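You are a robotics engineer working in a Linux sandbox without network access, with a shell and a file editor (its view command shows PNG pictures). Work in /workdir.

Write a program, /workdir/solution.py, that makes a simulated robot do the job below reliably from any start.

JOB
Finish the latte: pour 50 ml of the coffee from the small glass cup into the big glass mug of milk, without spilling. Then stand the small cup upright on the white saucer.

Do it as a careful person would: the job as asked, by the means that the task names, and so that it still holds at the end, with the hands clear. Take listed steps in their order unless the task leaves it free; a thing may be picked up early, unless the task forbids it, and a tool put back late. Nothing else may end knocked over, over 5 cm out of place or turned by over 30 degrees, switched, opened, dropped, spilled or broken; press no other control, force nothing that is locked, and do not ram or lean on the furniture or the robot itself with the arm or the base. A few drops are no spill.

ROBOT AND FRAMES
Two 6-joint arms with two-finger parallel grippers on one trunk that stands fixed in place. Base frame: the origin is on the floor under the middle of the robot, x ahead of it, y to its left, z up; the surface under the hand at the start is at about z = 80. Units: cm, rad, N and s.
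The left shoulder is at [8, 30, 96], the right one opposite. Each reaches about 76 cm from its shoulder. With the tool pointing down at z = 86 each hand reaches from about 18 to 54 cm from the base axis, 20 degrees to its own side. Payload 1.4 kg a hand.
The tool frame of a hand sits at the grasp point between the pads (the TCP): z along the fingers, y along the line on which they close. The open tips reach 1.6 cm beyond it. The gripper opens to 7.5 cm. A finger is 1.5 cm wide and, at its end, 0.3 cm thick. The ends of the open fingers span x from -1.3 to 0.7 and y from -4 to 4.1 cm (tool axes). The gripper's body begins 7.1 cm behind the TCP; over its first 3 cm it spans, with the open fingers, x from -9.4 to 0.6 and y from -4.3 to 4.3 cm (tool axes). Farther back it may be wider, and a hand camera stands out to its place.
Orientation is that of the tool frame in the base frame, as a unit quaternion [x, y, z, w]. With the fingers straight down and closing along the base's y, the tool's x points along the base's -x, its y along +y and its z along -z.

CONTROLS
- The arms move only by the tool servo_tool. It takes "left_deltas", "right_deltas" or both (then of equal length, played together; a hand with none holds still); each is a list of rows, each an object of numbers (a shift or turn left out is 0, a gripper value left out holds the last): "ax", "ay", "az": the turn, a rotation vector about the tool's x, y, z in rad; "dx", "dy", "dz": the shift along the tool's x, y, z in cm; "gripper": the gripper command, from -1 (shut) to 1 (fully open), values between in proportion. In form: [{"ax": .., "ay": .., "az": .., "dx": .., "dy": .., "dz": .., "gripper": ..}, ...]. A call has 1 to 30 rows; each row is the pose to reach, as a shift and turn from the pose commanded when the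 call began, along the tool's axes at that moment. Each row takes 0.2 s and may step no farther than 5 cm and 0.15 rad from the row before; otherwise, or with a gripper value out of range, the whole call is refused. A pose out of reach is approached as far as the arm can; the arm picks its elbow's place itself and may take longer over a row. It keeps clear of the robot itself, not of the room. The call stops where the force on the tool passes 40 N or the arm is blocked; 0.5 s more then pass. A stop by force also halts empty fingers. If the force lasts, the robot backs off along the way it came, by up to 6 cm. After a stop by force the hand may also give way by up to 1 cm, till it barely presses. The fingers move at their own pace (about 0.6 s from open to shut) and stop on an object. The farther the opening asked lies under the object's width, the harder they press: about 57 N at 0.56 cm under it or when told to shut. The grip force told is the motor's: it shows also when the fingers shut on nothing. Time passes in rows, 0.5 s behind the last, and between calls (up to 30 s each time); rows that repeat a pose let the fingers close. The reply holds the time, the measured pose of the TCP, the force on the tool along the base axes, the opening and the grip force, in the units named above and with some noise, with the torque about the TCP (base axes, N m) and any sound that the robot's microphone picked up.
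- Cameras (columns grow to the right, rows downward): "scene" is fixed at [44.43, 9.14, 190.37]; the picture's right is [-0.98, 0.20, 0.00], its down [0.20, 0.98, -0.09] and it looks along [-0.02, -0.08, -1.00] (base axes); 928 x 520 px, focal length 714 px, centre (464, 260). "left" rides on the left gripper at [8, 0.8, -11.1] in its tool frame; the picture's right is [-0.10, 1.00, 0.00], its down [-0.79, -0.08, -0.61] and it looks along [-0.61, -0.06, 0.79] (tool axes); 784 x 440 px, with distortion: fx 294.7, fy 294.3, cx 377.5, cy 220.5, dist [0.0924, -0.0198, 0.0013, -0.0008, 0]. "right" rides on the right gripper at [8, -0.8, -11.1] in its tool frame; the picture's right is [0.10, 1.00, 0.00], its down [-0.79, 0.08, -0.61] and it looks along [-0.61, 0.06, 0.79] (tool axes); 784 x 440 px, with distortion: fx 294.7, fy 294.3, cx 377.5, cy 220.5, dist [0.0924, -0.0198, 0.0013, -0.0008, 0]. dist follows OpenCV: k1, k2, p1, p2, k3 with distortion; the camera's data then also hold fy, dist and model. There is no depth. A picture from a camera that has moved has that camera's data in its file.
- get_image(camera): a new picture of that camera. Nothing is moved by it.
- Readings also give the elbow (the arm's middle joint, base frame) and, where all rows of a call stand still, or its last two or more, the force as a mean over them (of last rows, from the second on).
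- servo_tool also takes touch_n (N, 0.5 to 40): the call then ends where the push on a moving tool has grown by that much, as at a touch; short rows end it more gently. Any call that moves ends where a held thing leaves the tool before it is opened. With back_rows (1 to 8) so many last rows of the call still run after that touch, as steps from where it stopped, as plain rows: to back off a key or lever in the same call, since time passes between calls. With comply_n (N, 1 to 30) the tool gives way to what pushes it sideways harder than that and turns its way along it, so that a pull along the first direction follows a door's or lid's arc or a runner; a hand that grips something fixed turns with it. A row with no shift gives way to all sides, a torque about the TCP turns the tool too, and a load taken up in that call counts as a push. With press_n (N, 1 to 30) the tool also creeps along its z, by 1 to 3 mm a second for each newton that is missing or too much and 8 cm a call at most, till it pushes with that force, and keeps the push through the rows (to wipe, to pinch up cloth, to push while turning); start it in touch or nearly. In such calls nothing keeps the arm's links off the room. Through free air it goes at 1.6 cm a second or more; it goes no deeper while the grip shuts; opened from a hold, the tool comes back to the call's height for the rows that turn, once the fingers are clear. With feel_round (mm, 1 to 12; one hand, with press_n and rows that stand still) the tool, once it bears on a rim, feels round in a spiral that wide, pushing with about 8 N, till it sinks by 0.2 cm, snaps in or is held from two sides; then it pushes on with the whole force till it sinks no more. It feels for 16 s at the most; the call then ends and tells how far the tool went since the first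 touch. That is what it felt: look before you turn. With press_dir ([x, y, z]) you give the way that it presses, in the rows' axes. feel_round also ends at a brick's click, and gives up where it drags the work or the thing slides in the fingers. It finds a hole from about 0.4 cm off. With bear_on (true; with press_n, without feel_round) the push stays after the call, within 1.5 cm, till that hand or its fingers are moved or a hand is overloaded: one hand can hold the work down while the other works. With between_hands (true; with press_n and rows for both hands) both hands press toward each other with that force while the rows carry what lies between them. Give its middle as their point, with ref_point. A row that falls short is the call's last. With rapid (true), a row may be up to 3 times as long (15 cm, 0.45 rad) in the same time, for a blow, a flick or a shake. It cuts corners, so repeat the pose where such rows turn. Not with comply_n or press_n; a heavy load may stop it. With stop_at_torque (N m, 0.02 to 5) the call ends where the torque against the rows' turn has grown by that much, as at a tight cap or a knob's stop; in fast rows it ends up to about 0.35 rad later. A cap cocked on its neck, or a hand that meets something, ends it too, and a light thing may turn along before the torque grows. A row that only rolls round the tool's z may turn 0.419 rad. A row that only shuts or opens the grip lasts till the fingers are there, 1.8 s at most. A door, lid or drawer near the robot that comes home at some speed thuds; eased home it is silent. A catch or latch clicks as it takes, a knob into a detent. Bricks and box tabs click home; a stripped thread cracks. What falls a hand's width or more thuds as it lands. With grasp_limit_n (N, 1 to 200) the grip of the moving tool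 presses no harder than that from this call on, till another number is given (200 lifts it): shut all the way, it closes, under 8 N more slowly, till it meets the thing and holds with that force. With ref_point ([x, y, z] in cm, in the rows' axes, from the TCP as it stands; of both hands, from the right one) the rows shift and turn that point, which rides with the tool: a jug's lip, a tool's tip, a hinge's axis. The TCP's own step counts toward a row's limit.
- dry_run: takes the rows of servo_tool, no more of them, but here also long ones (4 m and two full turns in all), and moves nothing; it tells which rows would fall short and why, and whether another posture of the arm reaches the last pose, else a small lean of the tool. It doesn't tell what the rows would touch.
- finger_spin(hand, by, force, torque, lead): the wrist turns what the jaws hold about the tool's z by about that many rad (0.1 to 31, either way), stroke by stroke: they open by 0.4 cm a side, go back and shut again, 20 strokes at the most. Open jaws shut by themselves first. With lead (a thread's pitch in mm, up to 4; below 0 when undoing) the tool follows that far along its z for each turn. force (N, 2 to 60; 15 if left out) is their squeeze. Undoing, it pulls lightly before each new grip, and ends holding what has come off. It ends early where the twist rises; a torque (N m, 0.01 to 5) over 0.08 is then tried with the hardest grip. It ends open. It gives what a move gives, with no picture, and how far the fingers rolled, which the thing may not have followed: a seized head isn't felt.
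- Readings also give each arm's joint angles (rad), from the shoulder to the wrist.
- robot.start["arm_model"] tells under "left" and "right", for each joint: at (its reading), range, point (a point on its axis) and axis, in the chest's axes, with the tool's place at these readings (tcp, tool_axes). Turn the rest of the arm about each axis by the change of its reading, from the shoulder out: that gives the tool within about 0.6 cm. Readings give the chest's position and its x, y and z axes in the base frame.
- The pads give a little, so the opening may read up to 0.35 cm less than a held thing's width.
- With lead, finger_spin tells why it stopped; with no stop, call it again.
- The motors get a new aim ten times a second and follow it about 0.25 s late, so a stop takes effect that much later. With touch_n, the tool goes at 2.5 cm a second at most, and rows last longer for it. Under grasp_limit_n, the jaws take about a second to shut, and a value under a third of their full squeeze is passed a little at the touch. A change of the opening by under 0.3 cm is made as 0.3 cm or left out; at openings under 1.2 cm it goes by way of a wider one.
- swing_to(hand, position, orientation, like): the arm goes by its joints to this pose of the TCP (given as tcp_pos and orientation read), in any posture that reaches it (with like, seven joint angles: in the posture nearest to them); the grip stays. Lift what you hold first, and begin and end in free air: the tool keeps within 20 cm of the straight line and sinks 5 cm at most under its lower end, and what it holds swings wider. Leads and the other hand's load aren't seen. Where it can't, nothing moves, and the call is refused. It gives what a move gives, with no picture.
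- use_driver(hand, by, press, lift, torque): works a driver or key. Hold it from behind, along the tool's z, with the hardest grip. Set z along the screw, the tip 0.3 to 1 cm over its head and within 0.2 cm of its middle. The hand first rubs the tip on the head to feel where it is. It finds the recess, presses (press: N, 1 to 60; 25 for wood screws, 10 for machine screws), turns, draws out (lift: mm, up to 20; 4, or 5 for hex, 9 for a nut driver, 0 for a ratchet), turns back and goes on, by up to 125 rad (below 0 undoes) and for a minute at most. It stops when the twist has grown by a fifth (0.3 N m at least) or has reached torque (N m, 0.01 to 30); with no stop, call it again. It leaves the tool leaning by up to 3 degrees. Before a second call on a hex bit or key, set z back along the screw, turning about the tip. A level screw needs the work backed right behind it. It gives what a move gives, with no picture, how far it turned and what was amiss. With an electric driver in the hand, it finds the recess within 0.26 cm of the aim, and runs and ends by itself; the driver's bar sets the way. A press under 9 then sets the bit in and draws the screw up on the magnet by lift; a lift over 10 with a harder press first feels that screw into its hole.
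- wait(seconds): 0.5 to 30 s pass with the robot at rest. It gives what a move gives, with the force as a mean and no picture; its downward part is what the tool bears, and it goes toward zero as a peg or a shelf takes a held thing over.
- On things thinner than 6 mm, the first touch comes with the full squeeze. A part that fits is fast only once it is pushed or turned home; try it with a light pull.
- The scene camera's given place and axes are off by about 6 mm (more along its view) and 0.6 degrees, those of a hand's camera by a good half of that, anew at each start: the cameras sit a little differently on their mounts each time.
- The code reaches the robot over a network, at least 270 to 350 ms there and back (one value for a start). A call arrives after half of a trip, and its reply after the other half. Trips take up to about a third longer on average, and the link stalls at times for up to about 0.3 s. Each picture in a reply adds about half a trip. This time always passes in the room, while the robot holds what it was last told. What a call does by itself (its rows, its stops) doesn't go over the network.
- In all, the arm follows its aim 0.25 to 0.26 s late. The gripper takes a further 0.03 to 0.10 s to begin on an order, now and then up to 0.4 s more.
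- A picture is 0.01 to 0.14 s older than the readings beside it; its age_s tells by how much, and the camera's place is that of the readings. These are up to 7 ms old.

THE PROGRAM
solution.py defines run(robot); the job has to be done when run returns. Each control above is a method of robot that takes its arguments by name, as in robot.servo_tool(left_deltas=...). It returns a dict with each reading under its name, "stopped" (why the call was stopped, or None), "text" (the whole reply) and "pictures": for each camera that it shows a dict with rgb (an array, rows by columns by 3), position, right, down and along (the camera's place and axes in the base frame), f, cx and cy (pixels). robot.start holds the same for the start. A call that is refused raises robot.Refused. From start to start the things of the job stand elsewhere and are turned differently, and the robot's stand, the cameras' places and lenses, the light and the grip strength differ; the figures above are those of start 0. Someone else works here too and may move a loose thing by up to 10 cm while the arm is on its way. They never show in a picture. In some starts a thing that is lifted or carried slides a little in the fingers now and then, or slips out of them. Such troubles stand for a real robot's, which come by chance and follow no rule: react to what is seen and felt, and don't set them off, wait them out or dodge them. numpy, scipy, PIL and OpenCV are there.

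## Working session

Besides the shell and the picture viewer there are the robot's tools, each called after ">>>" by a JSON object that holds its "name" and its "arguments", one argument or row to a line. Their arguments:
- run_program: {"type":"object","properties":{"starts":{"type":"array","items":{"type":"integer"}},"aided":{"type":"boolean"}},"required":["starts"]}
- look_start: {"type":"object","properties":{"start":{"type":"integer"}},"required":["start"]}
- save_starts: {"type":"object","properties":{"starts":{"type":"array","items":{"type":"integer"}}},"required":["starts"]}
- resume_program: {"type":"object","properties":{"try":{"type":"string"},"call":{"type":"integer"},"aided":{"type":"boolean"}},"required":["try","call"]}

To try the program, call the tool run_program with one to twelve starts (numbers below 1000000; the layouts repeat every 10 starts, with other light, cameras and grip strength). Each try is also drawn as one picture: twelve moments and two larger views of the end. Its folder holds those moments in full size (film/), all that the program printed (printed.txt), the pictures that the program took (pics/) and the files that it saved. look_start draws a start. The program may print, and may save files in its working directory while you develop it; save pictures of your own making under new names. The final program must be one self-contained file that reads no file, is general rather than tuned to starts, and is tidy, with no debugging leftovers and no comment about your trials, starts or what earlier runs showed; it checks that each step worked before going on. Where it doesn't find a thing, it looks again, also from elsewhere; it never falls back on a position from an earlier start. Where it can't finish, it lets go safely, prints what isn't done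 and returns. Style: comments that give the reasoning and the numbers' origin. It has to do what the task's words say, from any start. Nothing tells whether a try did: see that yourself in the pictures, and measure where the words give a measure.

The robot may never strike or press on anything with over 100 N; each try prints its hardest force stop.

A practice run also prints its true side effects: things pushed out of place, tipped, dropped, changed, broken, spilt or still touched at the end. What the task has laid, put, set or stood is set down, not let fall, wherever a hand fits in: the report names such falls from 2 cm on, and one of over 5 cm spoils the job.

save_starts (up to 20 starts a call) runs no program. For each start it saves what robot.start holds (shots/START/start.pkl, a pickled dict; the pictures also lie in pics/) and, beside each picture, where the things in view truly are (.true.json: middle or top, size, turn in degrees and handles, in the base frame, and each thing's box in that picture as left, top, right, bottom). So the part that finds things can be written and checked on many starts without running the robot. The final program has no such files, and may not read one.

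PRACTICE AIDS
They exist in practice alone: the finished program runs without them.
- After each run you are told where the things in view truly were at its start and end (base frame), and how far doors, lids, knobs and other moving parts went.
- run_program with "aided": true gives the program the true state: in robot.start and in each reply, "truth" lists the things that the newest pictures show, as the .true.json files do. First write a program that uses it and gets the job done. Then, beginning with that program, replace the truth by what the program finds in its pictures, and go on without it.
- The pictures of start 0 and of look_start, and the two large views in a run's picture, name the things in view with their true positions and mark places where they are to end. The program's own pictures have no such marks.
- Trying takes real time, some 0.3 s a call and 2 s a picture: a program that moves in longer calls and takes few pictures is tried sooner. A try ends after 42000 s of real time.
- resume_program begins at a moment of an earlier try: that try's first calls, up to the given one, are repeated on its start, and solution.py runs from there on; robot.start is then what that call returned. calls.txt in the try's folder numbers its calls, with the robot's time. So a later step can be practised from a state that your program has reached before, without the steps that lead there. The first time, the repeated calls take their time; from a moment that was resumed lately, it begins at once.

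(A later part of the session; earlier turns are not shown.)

>>> {"name": "run_program", "arguments": {
  "starts": [100,101,102,103,104,105],
  "aided": false
}}

```text
start 100: the program ran to its end; ended at 311 s after 152 calls; force stops 0; side effects: none; picture: runs/022_start100/film.png
truly, at the start (base frame, cm): small glass cup middle [45.3, 0.2, 83.8], turned -109.0 degrees; double-wall glass mug middle [58.7, 19.1, 85.2], turned 153.0 degrees; saucer middle [59.1, -19.7, 81.0], turned 74.0 degrees; used vanilla coffee capsule middle [61.7, 38.7, 81.4], turned -86.0 degrees; folding cup shelf middle [60.1, 52.9, 94.5], turned to 92.0 degrees (shut 0.0, open 92.0); steam machine drip tray middle [64.2, 48.3, 82.8], turned -55.0 degrees; steam machine brew button middle [63.8, 44.7, 103.1], slid to -0.0 (shut 0.0, open 0.2); steam wand middle [67.1, 45.8, 94.0], turned to 0.0 degrees (shut 0.0, open 72.0); cup size dial middle [63.2, 44.5, 106.3], turned to -50.0 degrees (shut -50.0, open 50.0); steam machine power switch middle [74.2, 48.2, 87.3], turned to 22.0 degrees (shut -22.0, open 22.0); dark coffee capsule middle [78.3, -32.1, 81.8], turned -38.0 degrees; decaf coffee capsule middle [77.4, -41.6, 81.8], turned 55.0 degrees; milk thermometer middle [77.9, 29.0, 81.2], turned 103.0 degrees; dark coffee capsule middle [82.8, -32.5, 81.8], turned 62.0 degrees; mild coffee capsule middle [82.7, -36.9, 81.8], turned 104.0 degrees; wooden capsule tray middle [82.5, -39.5, 80.9], turned -93.0 degrees
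truly, at the end (base frame, cm): small glass cup middle [58.3, -19.8, 84.4], turned -153.0 degrees; double-wall glass mug middle [58.7, 19.1, 85.2], turned 153.0 degrees; saucer middle [59.1, -19.7, 81.0], turned 73.0 degrees; folding cup shelf middle [60.1, 52.9, 94.5], turned to 92.0 degrees (shut 0.0, open 92.0); cup size dial middle [63.2, 44.5, 106.3], turned to -50.0 degrees (shut -50.0, open 50.0); steam machine brew button middle [63.8, 44.7, 103.1], slid to -0.0 (shut 0.0, open 0.2); used vanilla coffee capsule middle [61.7, 38.7, 81.4], turned -86.0 degrees; steam wand middle [67.1, 45.8, 94.0], turned to 0.0 degrees (shut 0.0, open 72.0); steam machine drip tray middle [64.2, 48.3, 82.8], turned -55.0 degrees; steam machine power switch middle [74.2, 48.2, 87.3], turned to 22.0 degrees (shut -22.0, open 22.0)
truly, parts that move: folding cup shelf turns from 0 (shut) to 92 (open) degrees: 92 at the start, 92 to 92 on the way, 92 at the end; steam machine brew button slides from 0 (shut) to 2 (open) mm: -0 at the start, -0 to -0 on the way, -0 at the end; steam wand turns from 0 (shut) to 72 (open) degrees: 0 at the start, 0 to 0 on the way, 0 at the end; cup size dial turns from -50 (shut) to 50 (open) degrees: -50 at the start, -50 to -50 on the way, -50 at the end; steam machine power switch turns from -22 (shut) to 22 (open) degrees: 22 at the start, 22 to 22 on the way, 22 at the end; milk spout turns from 0 (shut) to 75 (open) degrees: 0 at the start, 0 to 0 on the way, 0 at the end; frother button slides from 0 (shut) to 2 (open) mm: -0 at the start, -0 to -0 on the way, -0 at the end; froth dial turns from -60 (shut) to 60 (open) degrees: 60 at the start, 60 to 60 on the way, 60 at the end
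the cup has slid in the fingers; taking it anew
32.2 ml poured, 40.8 ml left in the cup
49.7 ml poured, 23.3 ml left in the cup

start 101: the program ran to its end; ended at 246 s after 115 calls; force stops 0; side effects: none; picture: runs/022_start101/film.png
truly, at the start (base frame, cm): small glass cup middle [36.3, -2.7, 83.8], turned 131.0 degrees; double-wall glass mug middle [58.8, 9.9, 85.2], turned -146.0 degrees; saucer middle [52.5, -28.6, 81.0], turned -7.0 degrees; used vanilla coffee capsule middle [56.7, 33.7, 81.4], turned -86.0 degrees; folding cup shelf middle [55.1, 47.9, 94.5], turned to 92.0 degrees (shut 0.0, open 92.0); steam machine drip tray middle [59.2, 43.3, 82.8], turned -55.0 degrees; steam wand middle [62.1, 40.8, 94.0], turned to 0.0 degrees (shut 0.0, open 72.0); cup size dial middle [58.2, 39.5, 106.3], turned to -50.0 degrees (shut -50.0, open 50.0); dark coffee capsule middle [73.3, -37.1, 81.8], turned -38.0 degrees; decaf coffee capsule middle [72.4, -46.6, 81.8], turned 55.0 degrees; steam espresso machine middle [71.4, 51.8, 95.6], turned -55.0 degrees; milk thermometer middle [72.9, 24.0, 81.2], turned 103.0 degrees; dark coffee capsule middle [77.8, -37.5, 81.8], turned 62.0 degrees; mild coffee capsule middle [77.7, -41.9, 81.8], turned 104.0 degrees; wooden capsule tray middle [77.5, -44.5, 80.9], turned -93.0 degrees; decaf coffee capsule middle [77.3, -46.8, 81.8], turned -180.0 degrees
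truly, at the end (base frame, cm): small glass cup middle [53.7, -27.5, 84.4], turned 35.0 degrees; double-wall glass mug middle [58.8, 9.9, 85.2], turned -146.0 degrees; saucer middle [52.5, -28.6, 81.0], turned -7.0 degrees; cup size dial middle [58.2, 39.5, 106.3], turned to -50.0 degrees (shut -50.0, open 50.0); used vanilla coffee capsule middle [56.7, 33.7, 81.4], turned -86.0 degrees; steam espresso machine middle [71.4, 51.8, 95.6], turned -55.0 degrees
truly, parts that move: folding cup shelf turns from 0 (shut) to 92 (open) degrees: 92 at the start, 92 to 92 on the way, 92 at the end; steam wand turns from 0 (shut) to 72 (open) degrees: 0 at the start, 0 to 0 on the way, 0 at the end; cup size dial turns from -50 (shut) to 50 (open) degrees: -50 at the start, -50 to -50 on the way, -50 at the end; froth dial turns from -60 (shut) to 60 (open) degrees: 60 at the start, 60 to 60 on the way, 60 at the end; milk spout turns from 0 (shut) to 75 (open) degrees: 0 at the start, 0 to 0 on the way, 0 at the end; frother button slides from 0 (shut) to 2 (open) mm: -0 at the start, -0 to -0 on the way, -0 at the end; latte machine capsule lid turns from 0 (shut) to 85 (open) degrees: -0 at the start, -0 to -0 on the way, -0 at the end; steam machine power switch turns from -22 (shut) to 22 (open) degrees: 22 at the start, 22 to 22 on the way, 22 at the end
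34.7 ml poured, 33.6 ml left in the cup
48.8 ml poured, 19.5 ml left in the cup

start 102: the program ran to its end; ended at 239 s after 114 calls; force stops 0; side effects: none; picture: runs/022_start102/film.png
truly, at the start (base frame, cm): small glass cup middle [37.7, 7.2, 83.8], turned 178.0 degrees; double-wall glass mug middle [55.4, 17.2, 85.2], turned -173.0 degrees; saucer middle [51.8, -20.6, 81.0], turned -7.0 degrees; used vanilla coffee capsule middle [56.7, 38.7, 81.4], turned -86.0 degrees; steam machine drip tray middle [59.2, 48.3, 82.8], turned -55.0 degrees; steam wand middle [62.1, 45.8, 94.0], turned to 0.0 degrees (shut 0.0, open 72.0); steam machine brew button middle [58.8, 44.7, 103.1], slid to -0.0 (shut 0.0, open 0.2); folding cup shelf middle [55.1, 52.9, 94.5], turned to 92.0 degrees (shut 0.0, open 92.0); cup size dial middle [58.2, 44.5, 106.3], turned to -50.0 degrees (shut -50.0, open 50.0); dark coffee capsule middle [73.3, -32.1, 81.8], turned -38.0 degrees; steam machine power switch middle [69.2, 48.2, 87.3], turned to 22.0 degrees (shut -22.0, open 22.0); decaf coffee capsule middle [72.4, -41.6, 81.8], turned 55.0 degrees; milk thermometer middle [72.9, 29.0, 81.2], turned 103.0 degrees; steam machine capsule lid middle [62.7, 50.8, 110.5], turned to -0.0 degrees (shut 0.0, open 100.0); dark coffee capsule middle [77.8, -32.5, 81.8], turned 62.0 degrees; mild coffee capsule middle [77.7, -36.9, 81.8], turned 104.0 degrees
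truly, at the end (base frame, cm): small glass cup middle [52.2, -19.1, 84.4], turned 87.0 degrees; double-wall glass mug middle [55.4, 17.2, 85.2], turned -173.0 degrees; saucer middle [51.8, -20.6, 81.0], turned -7.0 degrees; folding cup shelf middle [55.1, 52.9, 94.5], turned to 92.0 degrees (shut 0.0, open 92.0); cup size dial middle [58.2, 44.5, 106.3], turned to -50.0 degrees (shut -50.0, open 50.0); steam machine brew button middle [58.8, 44.7, 103.1], slid to -0.0 (shut 0.0, open 0.2); used vanilla coffee capsule middle [56.7, 38.7, 81.4], turned -86.0 degrees; steam wand middle [62.1, 45.8, 94.0], turned to 0.0 degrees (shut 0.0, open 72.0); steam machine drip tray middle [59.2, 48.3, 82.8], turned -55.0 degrees; steam machine capsule lid middle [62.7, 50.8, 110.5], turned to -0.0 degrees (shut 0.0, open 100.0); steam machine power switch middle [69.2, 48.2, 87.3], turned to 22.0 degrees (shut -22.0, open 22.0); steam espresso machine middle [71.4, 56.8, 95.6], turned -55.0 degrees; decaf coffee capsule middle [72.4, -41.6, 81.8], turned 55.0 degrees
truly, parts that move: steam wand turns from 0 (shut) to 72 (open) degrees: 0 at the start, 0 to 0 on the way, 0 at the end; steam machine brew button slides from 0 (shut) to 2 (open) mm: -0 at the start, -0 to -0 on the way, -0 at the end; folding cup shelf turns from 0 (shut) to 92 (open) degrees: 92 at the start, 92 to 92 on the way, 92 at the end; cup size dial turns from -50 (shut) to 50 (open) degrees: -50 at the start, -50 to -50 on the way, -50 at the end; steam machine power switch turns from -22 (shut) to 22 (open) degrees: 22 at the start, 22 to 22 on the way, 22 at the end; steam machine capsule lid turns from 0 (shut) to 100 (open) degrees: -0 at the start, -0 to -0 on the way, -0 at the end; frother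 button slides from 0 (shut) to 2 (open) mm: -0 at the start, -0 to -0 on the way, -0 at the end; milk spout turns from 0 (shut) to 75 (open) degrees: 0 at the start, 0 to 0 on the way, 0 at the end
30.6 ml poured, 38.5 ml left in the cup
49.7 ml poured, 19.4 ml left in the cup

start 103: the program ran to its end; ended at 168 s after 73 calls; force stops 0; side effects: none; picture: runs/022_start103/film.png
truly, at the start (base frame, cm): small glass cup middle [44.1, 7.6, 83.8], turned -128.0 degrees; double-wall glass mug middle [57.3, 19.2, 85.2], turned -179.0 degrees; saucer middle [44.5, -20.4, 81.0], turned 152.0 degrees; steam machine drip tray middle [54.2, 48.3, 82.8], turned -55.0 degrees; steam wand middle [57.1, 45.8, 94.0], turned to 0.0 degrees (shut 0.0, open 72.0); steam machine brew button middle [53.8, 44.7, 103.1], slid to -0.0 (shut 0.0, open 0.2); folding cup shelf middle [50.1, 52.9, 94.5], turned to 92.0 degrees (shut 0.0, open 92.0); cup size dial middle [53.2, 44.5, 106.3], turned to -50.0 degrees (shut -50.0, open 50.0); dark coffee capsule middle [68.3, -32.1, 81.8], turned -38.0 degrees; steam machine power switch middle [64.2, 48.2, 87.3], turned to 22.0 degrees (shut -22.0, open 22.0); decaf coffee capsule middle [67.4, -41.6, 81.8], turned 55.0 degrees; milk thermometer middle [67.9, 29.0, 81.2], turned 103.0 degrees; dark coffee capsule middle [72.8, -32.5, 81.8], turned 62.0 degrees; mild coffee capsule middle [72.7, -36.9, 81.8], turned 104.0 degrees; wooden capsule tray middle [72.5, -39.5, 80.9], turned -93.0 degrees; steam machine capsule lid middle [57.7, 50.8, 110.5], turned to -0.0 degrees (shut 0.0, open 100.0)
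truly, at the end (base frame, cm): small glass cup middle [43.4, -20.4, 84.4], turned 150.0 degrees; double-wall glass mug middle [57.3, 19.2, 85.2], turned -179.0 degrees; saucer middle [44.5, -20.4, 81.0], turned 152.0 degrees; cup size dial middle [53.2, 44.5, 106.3], turned to -50.0 degrees (shut -50.0, open 50.0); steam machine brew button middle [53.8, 44.7, 103.1], slid to -0.0 (shut 0.0, open 0.2); folding cup shelf middle [50.1, 52.9, 94.5], turned to 92.0 degrees (shut 0.0, open 92.0); steam wand middle [57.1, 45.8, 94.0], turned to 0.0 degrees (shut 0.0, open 72.0); used vanilla coffee capsule middle [51.7, 38.7, 81.4], turned -86.0 degrees; steam machine drip tray middle [54.2, 48.3, 82.8], turned -55.0 degrees; steam machine capsule lid middle [57.7, 50.8, 110.5], turned to -0.0 degrees (shut 0.0, open 100.0); steam machine power switch middle [64.2, 48.2, 87.3], turned to 22.0 degrees (shut -22.0, open 22.0); steam espresso machine middle [66.4, 56.8, 95.6], turned -55.0 degrees; decaf coffee capsule middle [67.4, -41.6, 81.8], turned 55.0 degrees; dark coffee capsule middle [68.3, -32.1, 81.8], turned -38.0 degrees; decaf coffee capsule middle [72.3, -41.8, 81.8], turned -180.0 degrees
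truly, parts that move: steam wand turns from 0 (shut) to 72 (open) degrees: 0 at the start, 0 to 0 on the way, 0 at the end; steam machine brew button slides from 0 (shut) to 2 (open) mm: -0 at the start, -0 to -0 on the way, -0 at the end; folding cup shelf turns from 0 (shut) to 92 (open) degrees: 92 at the start, 92 to 92 on the way, 92 at the end; cup size dial turns from -50 (shut) to 50 (open) degrees: -50 at the start, -50 to -50 on the way, -50 at the end; steam machine power switch turns from -22 (shut) to 22 (open) degrees: 22 at the start, 22 to 22 on the way, 22 at the end; steam machine capsule lid turns from 0 (shut) to 100 (open) degrees: -0 at the start, -0 to -0 on the way, -0 at the end; milk spout turns from 0 (shut) to 75 (open) degrees: 0 at the start, 0 to 0 on the way, 0 at the end; froth dial turns from -60 (shut) to 60 (open) degrees: 60 at the start, 60 to 60 on the way, 60 at the end
25.7 ml poured, 44.6 ml left in the cup
50.8 ml poured, 19.4 ml left in the cup

start 104: the program ran to its end; ended at 242 s after 116 calls; force stops 0; side effects: none; picture: runs/022_start104/film.png
truly, at the start (base frame, cm): small glass cup middle [48.8, 1.1, 83.8], turned -46.0 degrees; double-wall glass mug middle [57.7, 14.6, 85.2], turned -100.0 degrees; saucer middle [51.9, -18.7, 81.0], turned -79.0 degrees; steam machine drip tray middle [59.2, 48.3, 82.8], turned -55.0 degrees; steam wand middle [62.1, 45.8, 94.0], turned to 0.0 degrees (shut 0.0, open 72.0); steam machine brew button middle [58.8, 44.7, 103.1], slid to -0.0 (shut 0.0, open 0.2); folding cup shelf middle [55.1, 52.9, 94.5], turned to 92.0 degrees (shut 0.0, open 92.0); cup size dial middle [58.2, 44.5, 106.3], turned to -50.0 degrees (shut -50.0, open 50.0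); dark coffee capsule middle [73.3, -32.1, 81.8], turned -38.0 degrees; steam machine power switch middle [69.2, 48.2, 87.3], turned to 22.0 degrees (shut -22.0, open 22.0); decaf coffee capsule middle [72.4, -41.6, 81.8], turned 55.0 degrees; milk thermometer middle [72.9, 29.0, 81.2], turned 103.0 degrees; steam machine capsule lid middle [62.7, 50.8, 110.5], turned to -0.0 degrees (shut 0.0, open 100.0); dark coffee capsule middle [77.8, -32.5, 81.8], turned 62.0 degrees; mild coffee capsule middle [77.7, -36.9, 81.8], turned 104.0 degrees; wooden capsule tray middle [77.5, -39.5, 80.9], turned -93.0 degrees
truly, at the end (base frame, cm): small glass cup middle [51.9, -19.3, 84.4], turned -119.0 degrees; double-wall glass mug middle [57.7, 14.7, 85.2], turned -100.0 degrees; saucer middle [51.9, -18.7, 81.0], turned -79.0 degrees; folding cup shelf middle [55.1, 52.9, 94.5], turned to 92.0 degrees (shut 0.0, open 92.0); cup size dial middle [58.2, 44.5, 106.3], turned to -50.0 degrees (shut -50.0, open 50.0); steam machine brew button middle [58.8, 44.7, 103.1], slid to -0.0 (shut 0.0, open 0.2); used vanilla coffee capsule middle [56.7, 38.7, 81.4], turned -86.0 degrees; steam wand middle [62.1, 45.8, 94.0], turned to 0.0 degrees (shut 0.0, open 72.0); steam machine drip tray middle [59.2, 48.3, 82.8], turned -55.0 degrees; steam machine capsule lid middle [62.7, 50.8, 110.5], turned to -0.0 degrees (shut 0.0, open 100.0); steam machine power switch middle [69.2, 48.2, 87.3], turned to 22.0 degrees (shut -22.0, open 22.0); steam espresso machine middle [71.4, 56.8, 95.6], turned -55.0 degrees; decaf coffee capsule middle [72.4, -41.6, 81.8], turned 55.0 degrees
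truly, parts that move: steam wand turns from 0 (shut) to 72 (open) degrees: 0 at the start, 0 to 0 on the way, 0 at the end; steam machine brew button slides from 0 (shut) to 2 (open) mm: -0 at the start, -0 to -0 on the way, -0 at the end; folding cup shelf turns from 0 (shut) to 92 (open) degrees: 92 at the start, 92 to 92 on the way, 92 at the end; cup size dial turns from -50 (shut) to 50 (open) degrees: -50 at the start, -50 to -50 on the way, -50 at the end; steam machine power switch turns from -22 (shut) to 22 (open) degrees: 22 at the start, 22 to 22 on the way, 22 at the end; steam machine capsule lid turns from 0 (shut) to 100 (open) degrees: -0 at the start, -0 to -0 on the way, -0 at the end; milk spout turns from 0 (shut) to 75 (open) degrees: 0 at the start, 0 to 0 on the way, 0 at the end; frother button slides from 0 (shut) to 2 (open) mm: -0 at the start, -0 to -0 on the way, -0 at the end
30.1 ml poured, 37.5 ml left in the cup
49.3 ml poured, 18.3 ml left in the cup

start 105: the program ran to its end; ended at 250 s after 116 calls; force stops 0; side effects: none; picture: runs/022_start105/film.png
truly, at the start (base frame, cm): small glass cup middle [40.0, 6.7, 83.8], turned 70.0 degrees; double-wall glass mug middle [60.0, 14.7, 85.2], turned -96.0 degrees; saucer middle [49.8, -21.9, 81.0], turned 72.0 degrees; used vanilla coffee capsule middle [56.7, 38.7, 81.4], turned -86.0 degrees; steam machine drip tray middle [59.2, 48.3, 82.8], turned -55.0 degrees; steam wand middle [62.1, 45.8, 94.0], turned to 0.0 degrees (shut 0.0, open 72.0); folding cup shelf middle [55.1, 52.9, 94.5], turned to 92.0 degrees (shut 0.0, open 92.0); steam machine brew button middle [58.8, 44.7, 103.1], slid to -0.0 (shut 0.0, open 0.2); cup size dial middle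 [58.2, 44.5, 106.3], turned to -50.0 degrees (shut -50.0, open 50.0); steam machine power switch middle [69.2, 48.2, 87.3], turned to 22.0 degrees (shut -22.0, open 22.0); dark coffee capsule middle [73.3, -32.1, 81.8], turned -38.0 degrees; decaf coffee capsule middle [72.4, -41.6, 81.8], turned 55.0 degrees; milk thermometer middle [72.9, 29.0, 81.2], turned 103.0 degrees; steam machine capsule lid middle [62.7, 50.8, 110.5], turned to -0.0 degrees (shut 0.0, open 100.0); dark coffee capsule middle [77.8, -32.5, 81.8], turned 62.0 degrees; mild coffee capsule middle [77.7, -36.9, 81.8], turned 104.0 degrees
truly, at the end (base frame, cm): small glass cup middle [50.3, -20.4, 84.4], turned 81.0 degrees; double-wall glass mug middle [60.0, 14.7, 85.2], turned -96.0 degrees; saucer middle [49.8, -21.9, 81.0], turned 72.0 degrees; folding cup shelf middle [55.1, 52.9, 94.5], turned to 92.0 degrees (shut 0.0, open 92.0); cup size dial middle [58.2, 44.5, 106.3], turned to -50.0 degrees (shut -50.0, open 50.0); steam machine brew button middle [58.8, 44.7, 103.1], slid to -0.0 (shut 0.0, open 0.2); used vanilla coffee capsule middle [56.7, 38.7, 81.4], turned -86.0 degrees; steam wand middle [62.1, 45.8, 94.0], turned to 0.0 degrees (shut 0.0, open 72.0); steam machine drip tray middle [59.2, 48.3, 82.8], turned -55.0 degrees; steam machine capsule lid middle [62.7, 50.8, 110.5], turned to -0.0 degrees (shut 0.0, open 100.0); steam espresso machine middle [71.4, 56.8, 95.6], turned -55.0 degrees; decaf coffee capsule middle [72.4, -41.6, 81.8], turned 55.0 degrees
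truly, parts that move: steam wand turns from 0 (shut) to 72 (open) degrees: 0 at the start, 0 to 0 on the way, 0 at the end; folding cup shelf turns from 0 (shut) to 92 (open) degrees: 92 at the start, 92 to 92 on the way, 92 at the end; steam machine brew button slides from 0 (shut) to 2 (open) mm: -0 at the start, -0 to -0 on the way, -0 at the end; cup size dial turns from -50 (shut) to 50 (open) degrees: -50 at the start, -50 to -50 on the way, -50 at the end; steam machine power switch turns from -22 (shut) to 22 (open) degrees: 22 at the start, 22 to 22 on the way, 22 at the end; steam machine capsule lid turns from 0 (shut) to 100 (open) degrees: -0 at the start, -0 to -0 on the way, -0 at the end; milk spout turns from 0 (shut) to 75 (open) degrees: 0 at the start, 0 to 0 on the way, 0 at the end; frother button slides from 0 (shut) to 2 (open) mm: -0 at the start, -0 to -0 on the way, -0 at the end
29.1 ml poured, 39.7 ml left in the cup
50.6 ml poured, 18.1 ml left in the cup
```

```bash
cd /workdir && ls runs | tail -8 && cat dev/sum.py && cat dev/area.py && cd dev && python3 sum.py 022 2>&1 | cut -c1-200 | head -80; python3 area.py 022
```

```text
021_start28
021_start39
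022_start100
022_start101
022_start102
022_start103
022_start104
022_start105
"""short summary of runs' logs"""
import sys,glob,re
for run in sys.argv[1].split(','):
  for d in sorted(glob.glob(f'/workdir/runs/{run}*')):
    L=open(d+'/log.txt').read().splitlines(); print('==',d.split('/')[-1],L[-1].split()[0],'s')
    sc={}
    for l in L:
        m=re.search(r'FIT \d+ (\w+) score ([\d.]+)',l)
        if m: sc.setdefault(m[1],[]).append(float(m[2]))
    print('  scores',{k:(len(v),min(v),max(v)) for k,v in sc.items()})
    print('  ',' | '.join(re.sub(r'[\[\]\(\)\',]','',l.split('CHOOSE_GRASP ')[1]) for l in L if 'CHOOSE_GRASP' in l))
    print('   levels',' '.join(l.split()[2]+':'+l.split()[3] for l in L if 'LEVEL' in l))
    for l in L:
        m=re.search(r'TILT.* ([\d.]+)->([\d.]+) reached',l)
        if m and float(m[2])>35: print('  ',l.strip()[:170])
        if 'stopped' in l or 'left the' in l: print('  ',l.strip()[:220])
    H=[eval(l.split('SEE_HELD_CUP ')[1]) for l in L if 'SEE_HELD_CUP' in l]
    if H: print('   tcp in cup x',min(h[1][0] for h in H),max(h[1][0] for h in H),'z',min(h[1][2] for h in H),max(h[1][2] for h in H),'rot',max(max(map(abs,h[3])) for h in H))
    print('   set_down steps',''.join('.' if 'set_down' in l and 'back_off' not in l and 'release' not in l else '|' if 'release' in l else '' for l in L),'surveys',sum('SURVEY' in l for l in L))
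"""stain area (cm2) on the counter around the mug: last scene picture against the first"""
import sys,glob; sys.path.insert(0,'/workdir/dev')
from view import *
for run in sys.argv[1].split(','):
  res=[]
  for f in sorted(glob.glob(f'/workdir/runs/{run}*/data.pkl')):
    D,P=load(f); S=[d for d in D if d[0]=='pic' and d[2]=='scene']; a,b=Overhead(S[0][3]),Overhead(S[-1][3])
    sau=b.find('saucer'); m=b.find('mug',clear_of=sau); m0=a.find('mug',clear_of=a.find('saucer')); cup=a.find('cup')
    g=counter_grid((m[0]-17,m[0]+17),(m[1]-17,m[1]+17),0.1); g=g[apart(g,m)<17]; px=b.project(g)
    mask=np.zeros(b.shade.shape,np.float32)
    for c,r,h in ((m,4.9,10.4),(m0,4.9,10.4),(cup,5.5,8)):
        cv2.fillConvexPoly(mask,cv2.convexHull(b.project(c+np.vstack([circle(r,h,24),circle(r*.7,0,24)])).astype(np.int32)),1)
    def tint(v): x=cv2.GaussianBlur(v.rgb,(0,0),0.7)+5; return np.log(x[...,0]/x[...,2])
    d=tint(b)-tint(a); dd=b.sample(d,px[:,None])[:,0]; ok=b.sample(mask,px[:,None])[:,0]<0.1; dd-=np.median(dd[ok])
    res.append((f.split('/')[-2].split('start')[1],round(((dd>0.17)&ok).sum()*0.01,1)))
  print(run,' '.join(f'{s}:{v}' for s,v in res),'mean %.2f'%np.mean([v for s,v in res]))
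== 022_start100 310.8 s
  scores {'approach': (12, 0.58, 0.72), 'see_held_cup': (26, 0.32, 0.71), 'aim': (4, 0.63, 0.65), 'put_on_saucer': (2, 0.85, 0.85)}
   left -81 handle rel -27 | left -72 handle rel -27 | right 64 handle rel -172
   levels 20:76.7 52:69.5 60:73.6 64:72.3 67:41.2 69:40.8 71:37.5 75:41.1 78:23.3 80:23.4 82:23.0
   139.0 TILT heading 33 skew 45 26.0->62.5 reached 62.1 lip-mug [0.33, 1.28, 5.59]
   162.7 TILT heading 33 skew 45 26.0->71.5 reached 71.2 lip-mug [0.45, 1.19, 5.33]
   tcp in cup x -0.19 0.77 z 2.81 5.6 rot 8.2
   set_down steps .........|.........|.......| surveys 8
== 022_start101 245.1 s
  scores {'approach': (7, 0.62, 0.7), 'see_held_cup': (22, 0.5, 0.73), 'aim': (4, 0.58, 0.66), 'put_on_saucer': (2, 0.82, 0.83)}
   left -53 handle rel 179 | right 94 handle rel 32
   levels 18:68.4 26:68.0 30:71.6 33:33.6 35:35.3 37:33.4 41:33.6 44:19.7 46:18.7 48:19.5
   72.1 TILT heading -64 skew -45 26.0->64.8 reached 64.6 lip-mug [-0.09, -1.18, 5.23]
   98.4 TILT heading -64 skew -45 26.0->73.1 reached 73.2 lip-mug [-0.19, -1.25, 4.97]
   tcp in cup x -0.35 -0.07 z 3.19 3.57 rot 2.0
   set_down steps .........|.......| surveys 7
== 022_start102 237.9 s
  scores {'approach': (7, 0.55, 0.69), 'see_held_cup': (20, 0.55, 0.68), 'aim': (2, 0.56, 0.64), 'put_on_saucer': (2, 0.79, 0.83)}
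   left -5 handle rel -178 | right 65 handle rel 28
   levels 24:69.1 32:70.6 34:67.8 37:38.7 39:38.3 41:38.5 43:38.6 46:20.3 48:19.4 50:18.9
   72.0 TILT heading 17 skew 45 26.0->64.4 reached 63.7 lip-mug [0.95, 1.04, 4.08]
   93.4 TILT heading 17 skew 45 26.0->74.7 reached 74.1 lip-mug [0.69, 1.11, 3.08]
   tcp in cup x -0.16 -0.07 z 3.37 3.61 rot 1.5
   set_down steps ..........|......| surveys 7
== 022_start103 167.7 s
  scores {'approach': (4, 0.63, 0.68), 'see_held_cup': (15, 0.45, 0.64), 'aim': (2, 0.58, 0.63), 'put_on_saucer': (2, 0.76, 0.8)}
   left 32 handle rel -158
   levels 23:70.2 31:71.0 33:69.3 36:43.5 38:44.6 40:48.5 42:44.4 45:19.4 47:19.9 49:18.0
   72.8 TILT heading 19 skew 45 26.0->63.9 reached 63.1 lip-mug [0.85, 1.09, 3.97]
   100.6 TILT heading 19 skew 45 26.0->76.3 reached 75.4 lip-mug [0.95, 0.95, 3.56]
   tcp in cup x -0.21 -0.12 z 3.23 3.3 rot 1.0
   set_down steps ......| surveys 4
== 022_start104 241.1 s
  scores {'approach': (9, 0.62, 0.69), 'see_held_cup': (20, 0.56, 0.7), 'aim': (2, 0.69, 0.69), 'put_on_saucer': (2, 0.81, 0.84)}
   left -14 handle rel -28 | right 64 handle rel -178
   levels 24:67.3 32:67.6 34:71.9 37:38.6 39:37.2 41:37.5 43:37.5 46:19.7 48:17.8 50:18.3
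   71.1 TILT heading 13 skew 45 26.0->65.2 reached 64.5 lip-mug [0.94, 0.93, 3.93]
   93.5 TILT heading 13 skew 45 26.0->75.9 reached 75.0 lip-mug [1.06, 0.99, 3.26]
   tcp in cup x -0.16 0.02 z 3.19 3.52 rot 2.1
   set_down steps ...........|......| surveys 7
== 022_start105 248.9 s
  scores {'approach': (7, 0.61, 0.7), 'see_held_cup': (23, 0.53, 0.66), 'aim': (5, 0.6, 0.63), 'put_on_saucer': (2, 0.79, 0.79)}
   left -97 handle rel 163 | right 40 handle rel 23
   levels 23:68.7 33:69.5 39:68.2 42:42.1 44:39.7 46:39.6 50:41.3 53:19.0 55:18.1 57:17.7
   90.5 TILT heading 31 skew 45 26.0->64.6 reached 63.8 lip-mug [0.29, 1.42, 3.26]
   115.4 TILT heading 31 skew 45 26.0->75.6 reached 75.5 lip-mug [0.43, 1.05, 4.27]
   tcp in cup x -0.37 0.02 z 3.28 3.4 rot 3.0
   set_down steps .........|......| surveys 7
022 100:0.0 101:0.7 102:0.2 103:0.0 104:1.5 105:0.0 mean 0.40
```

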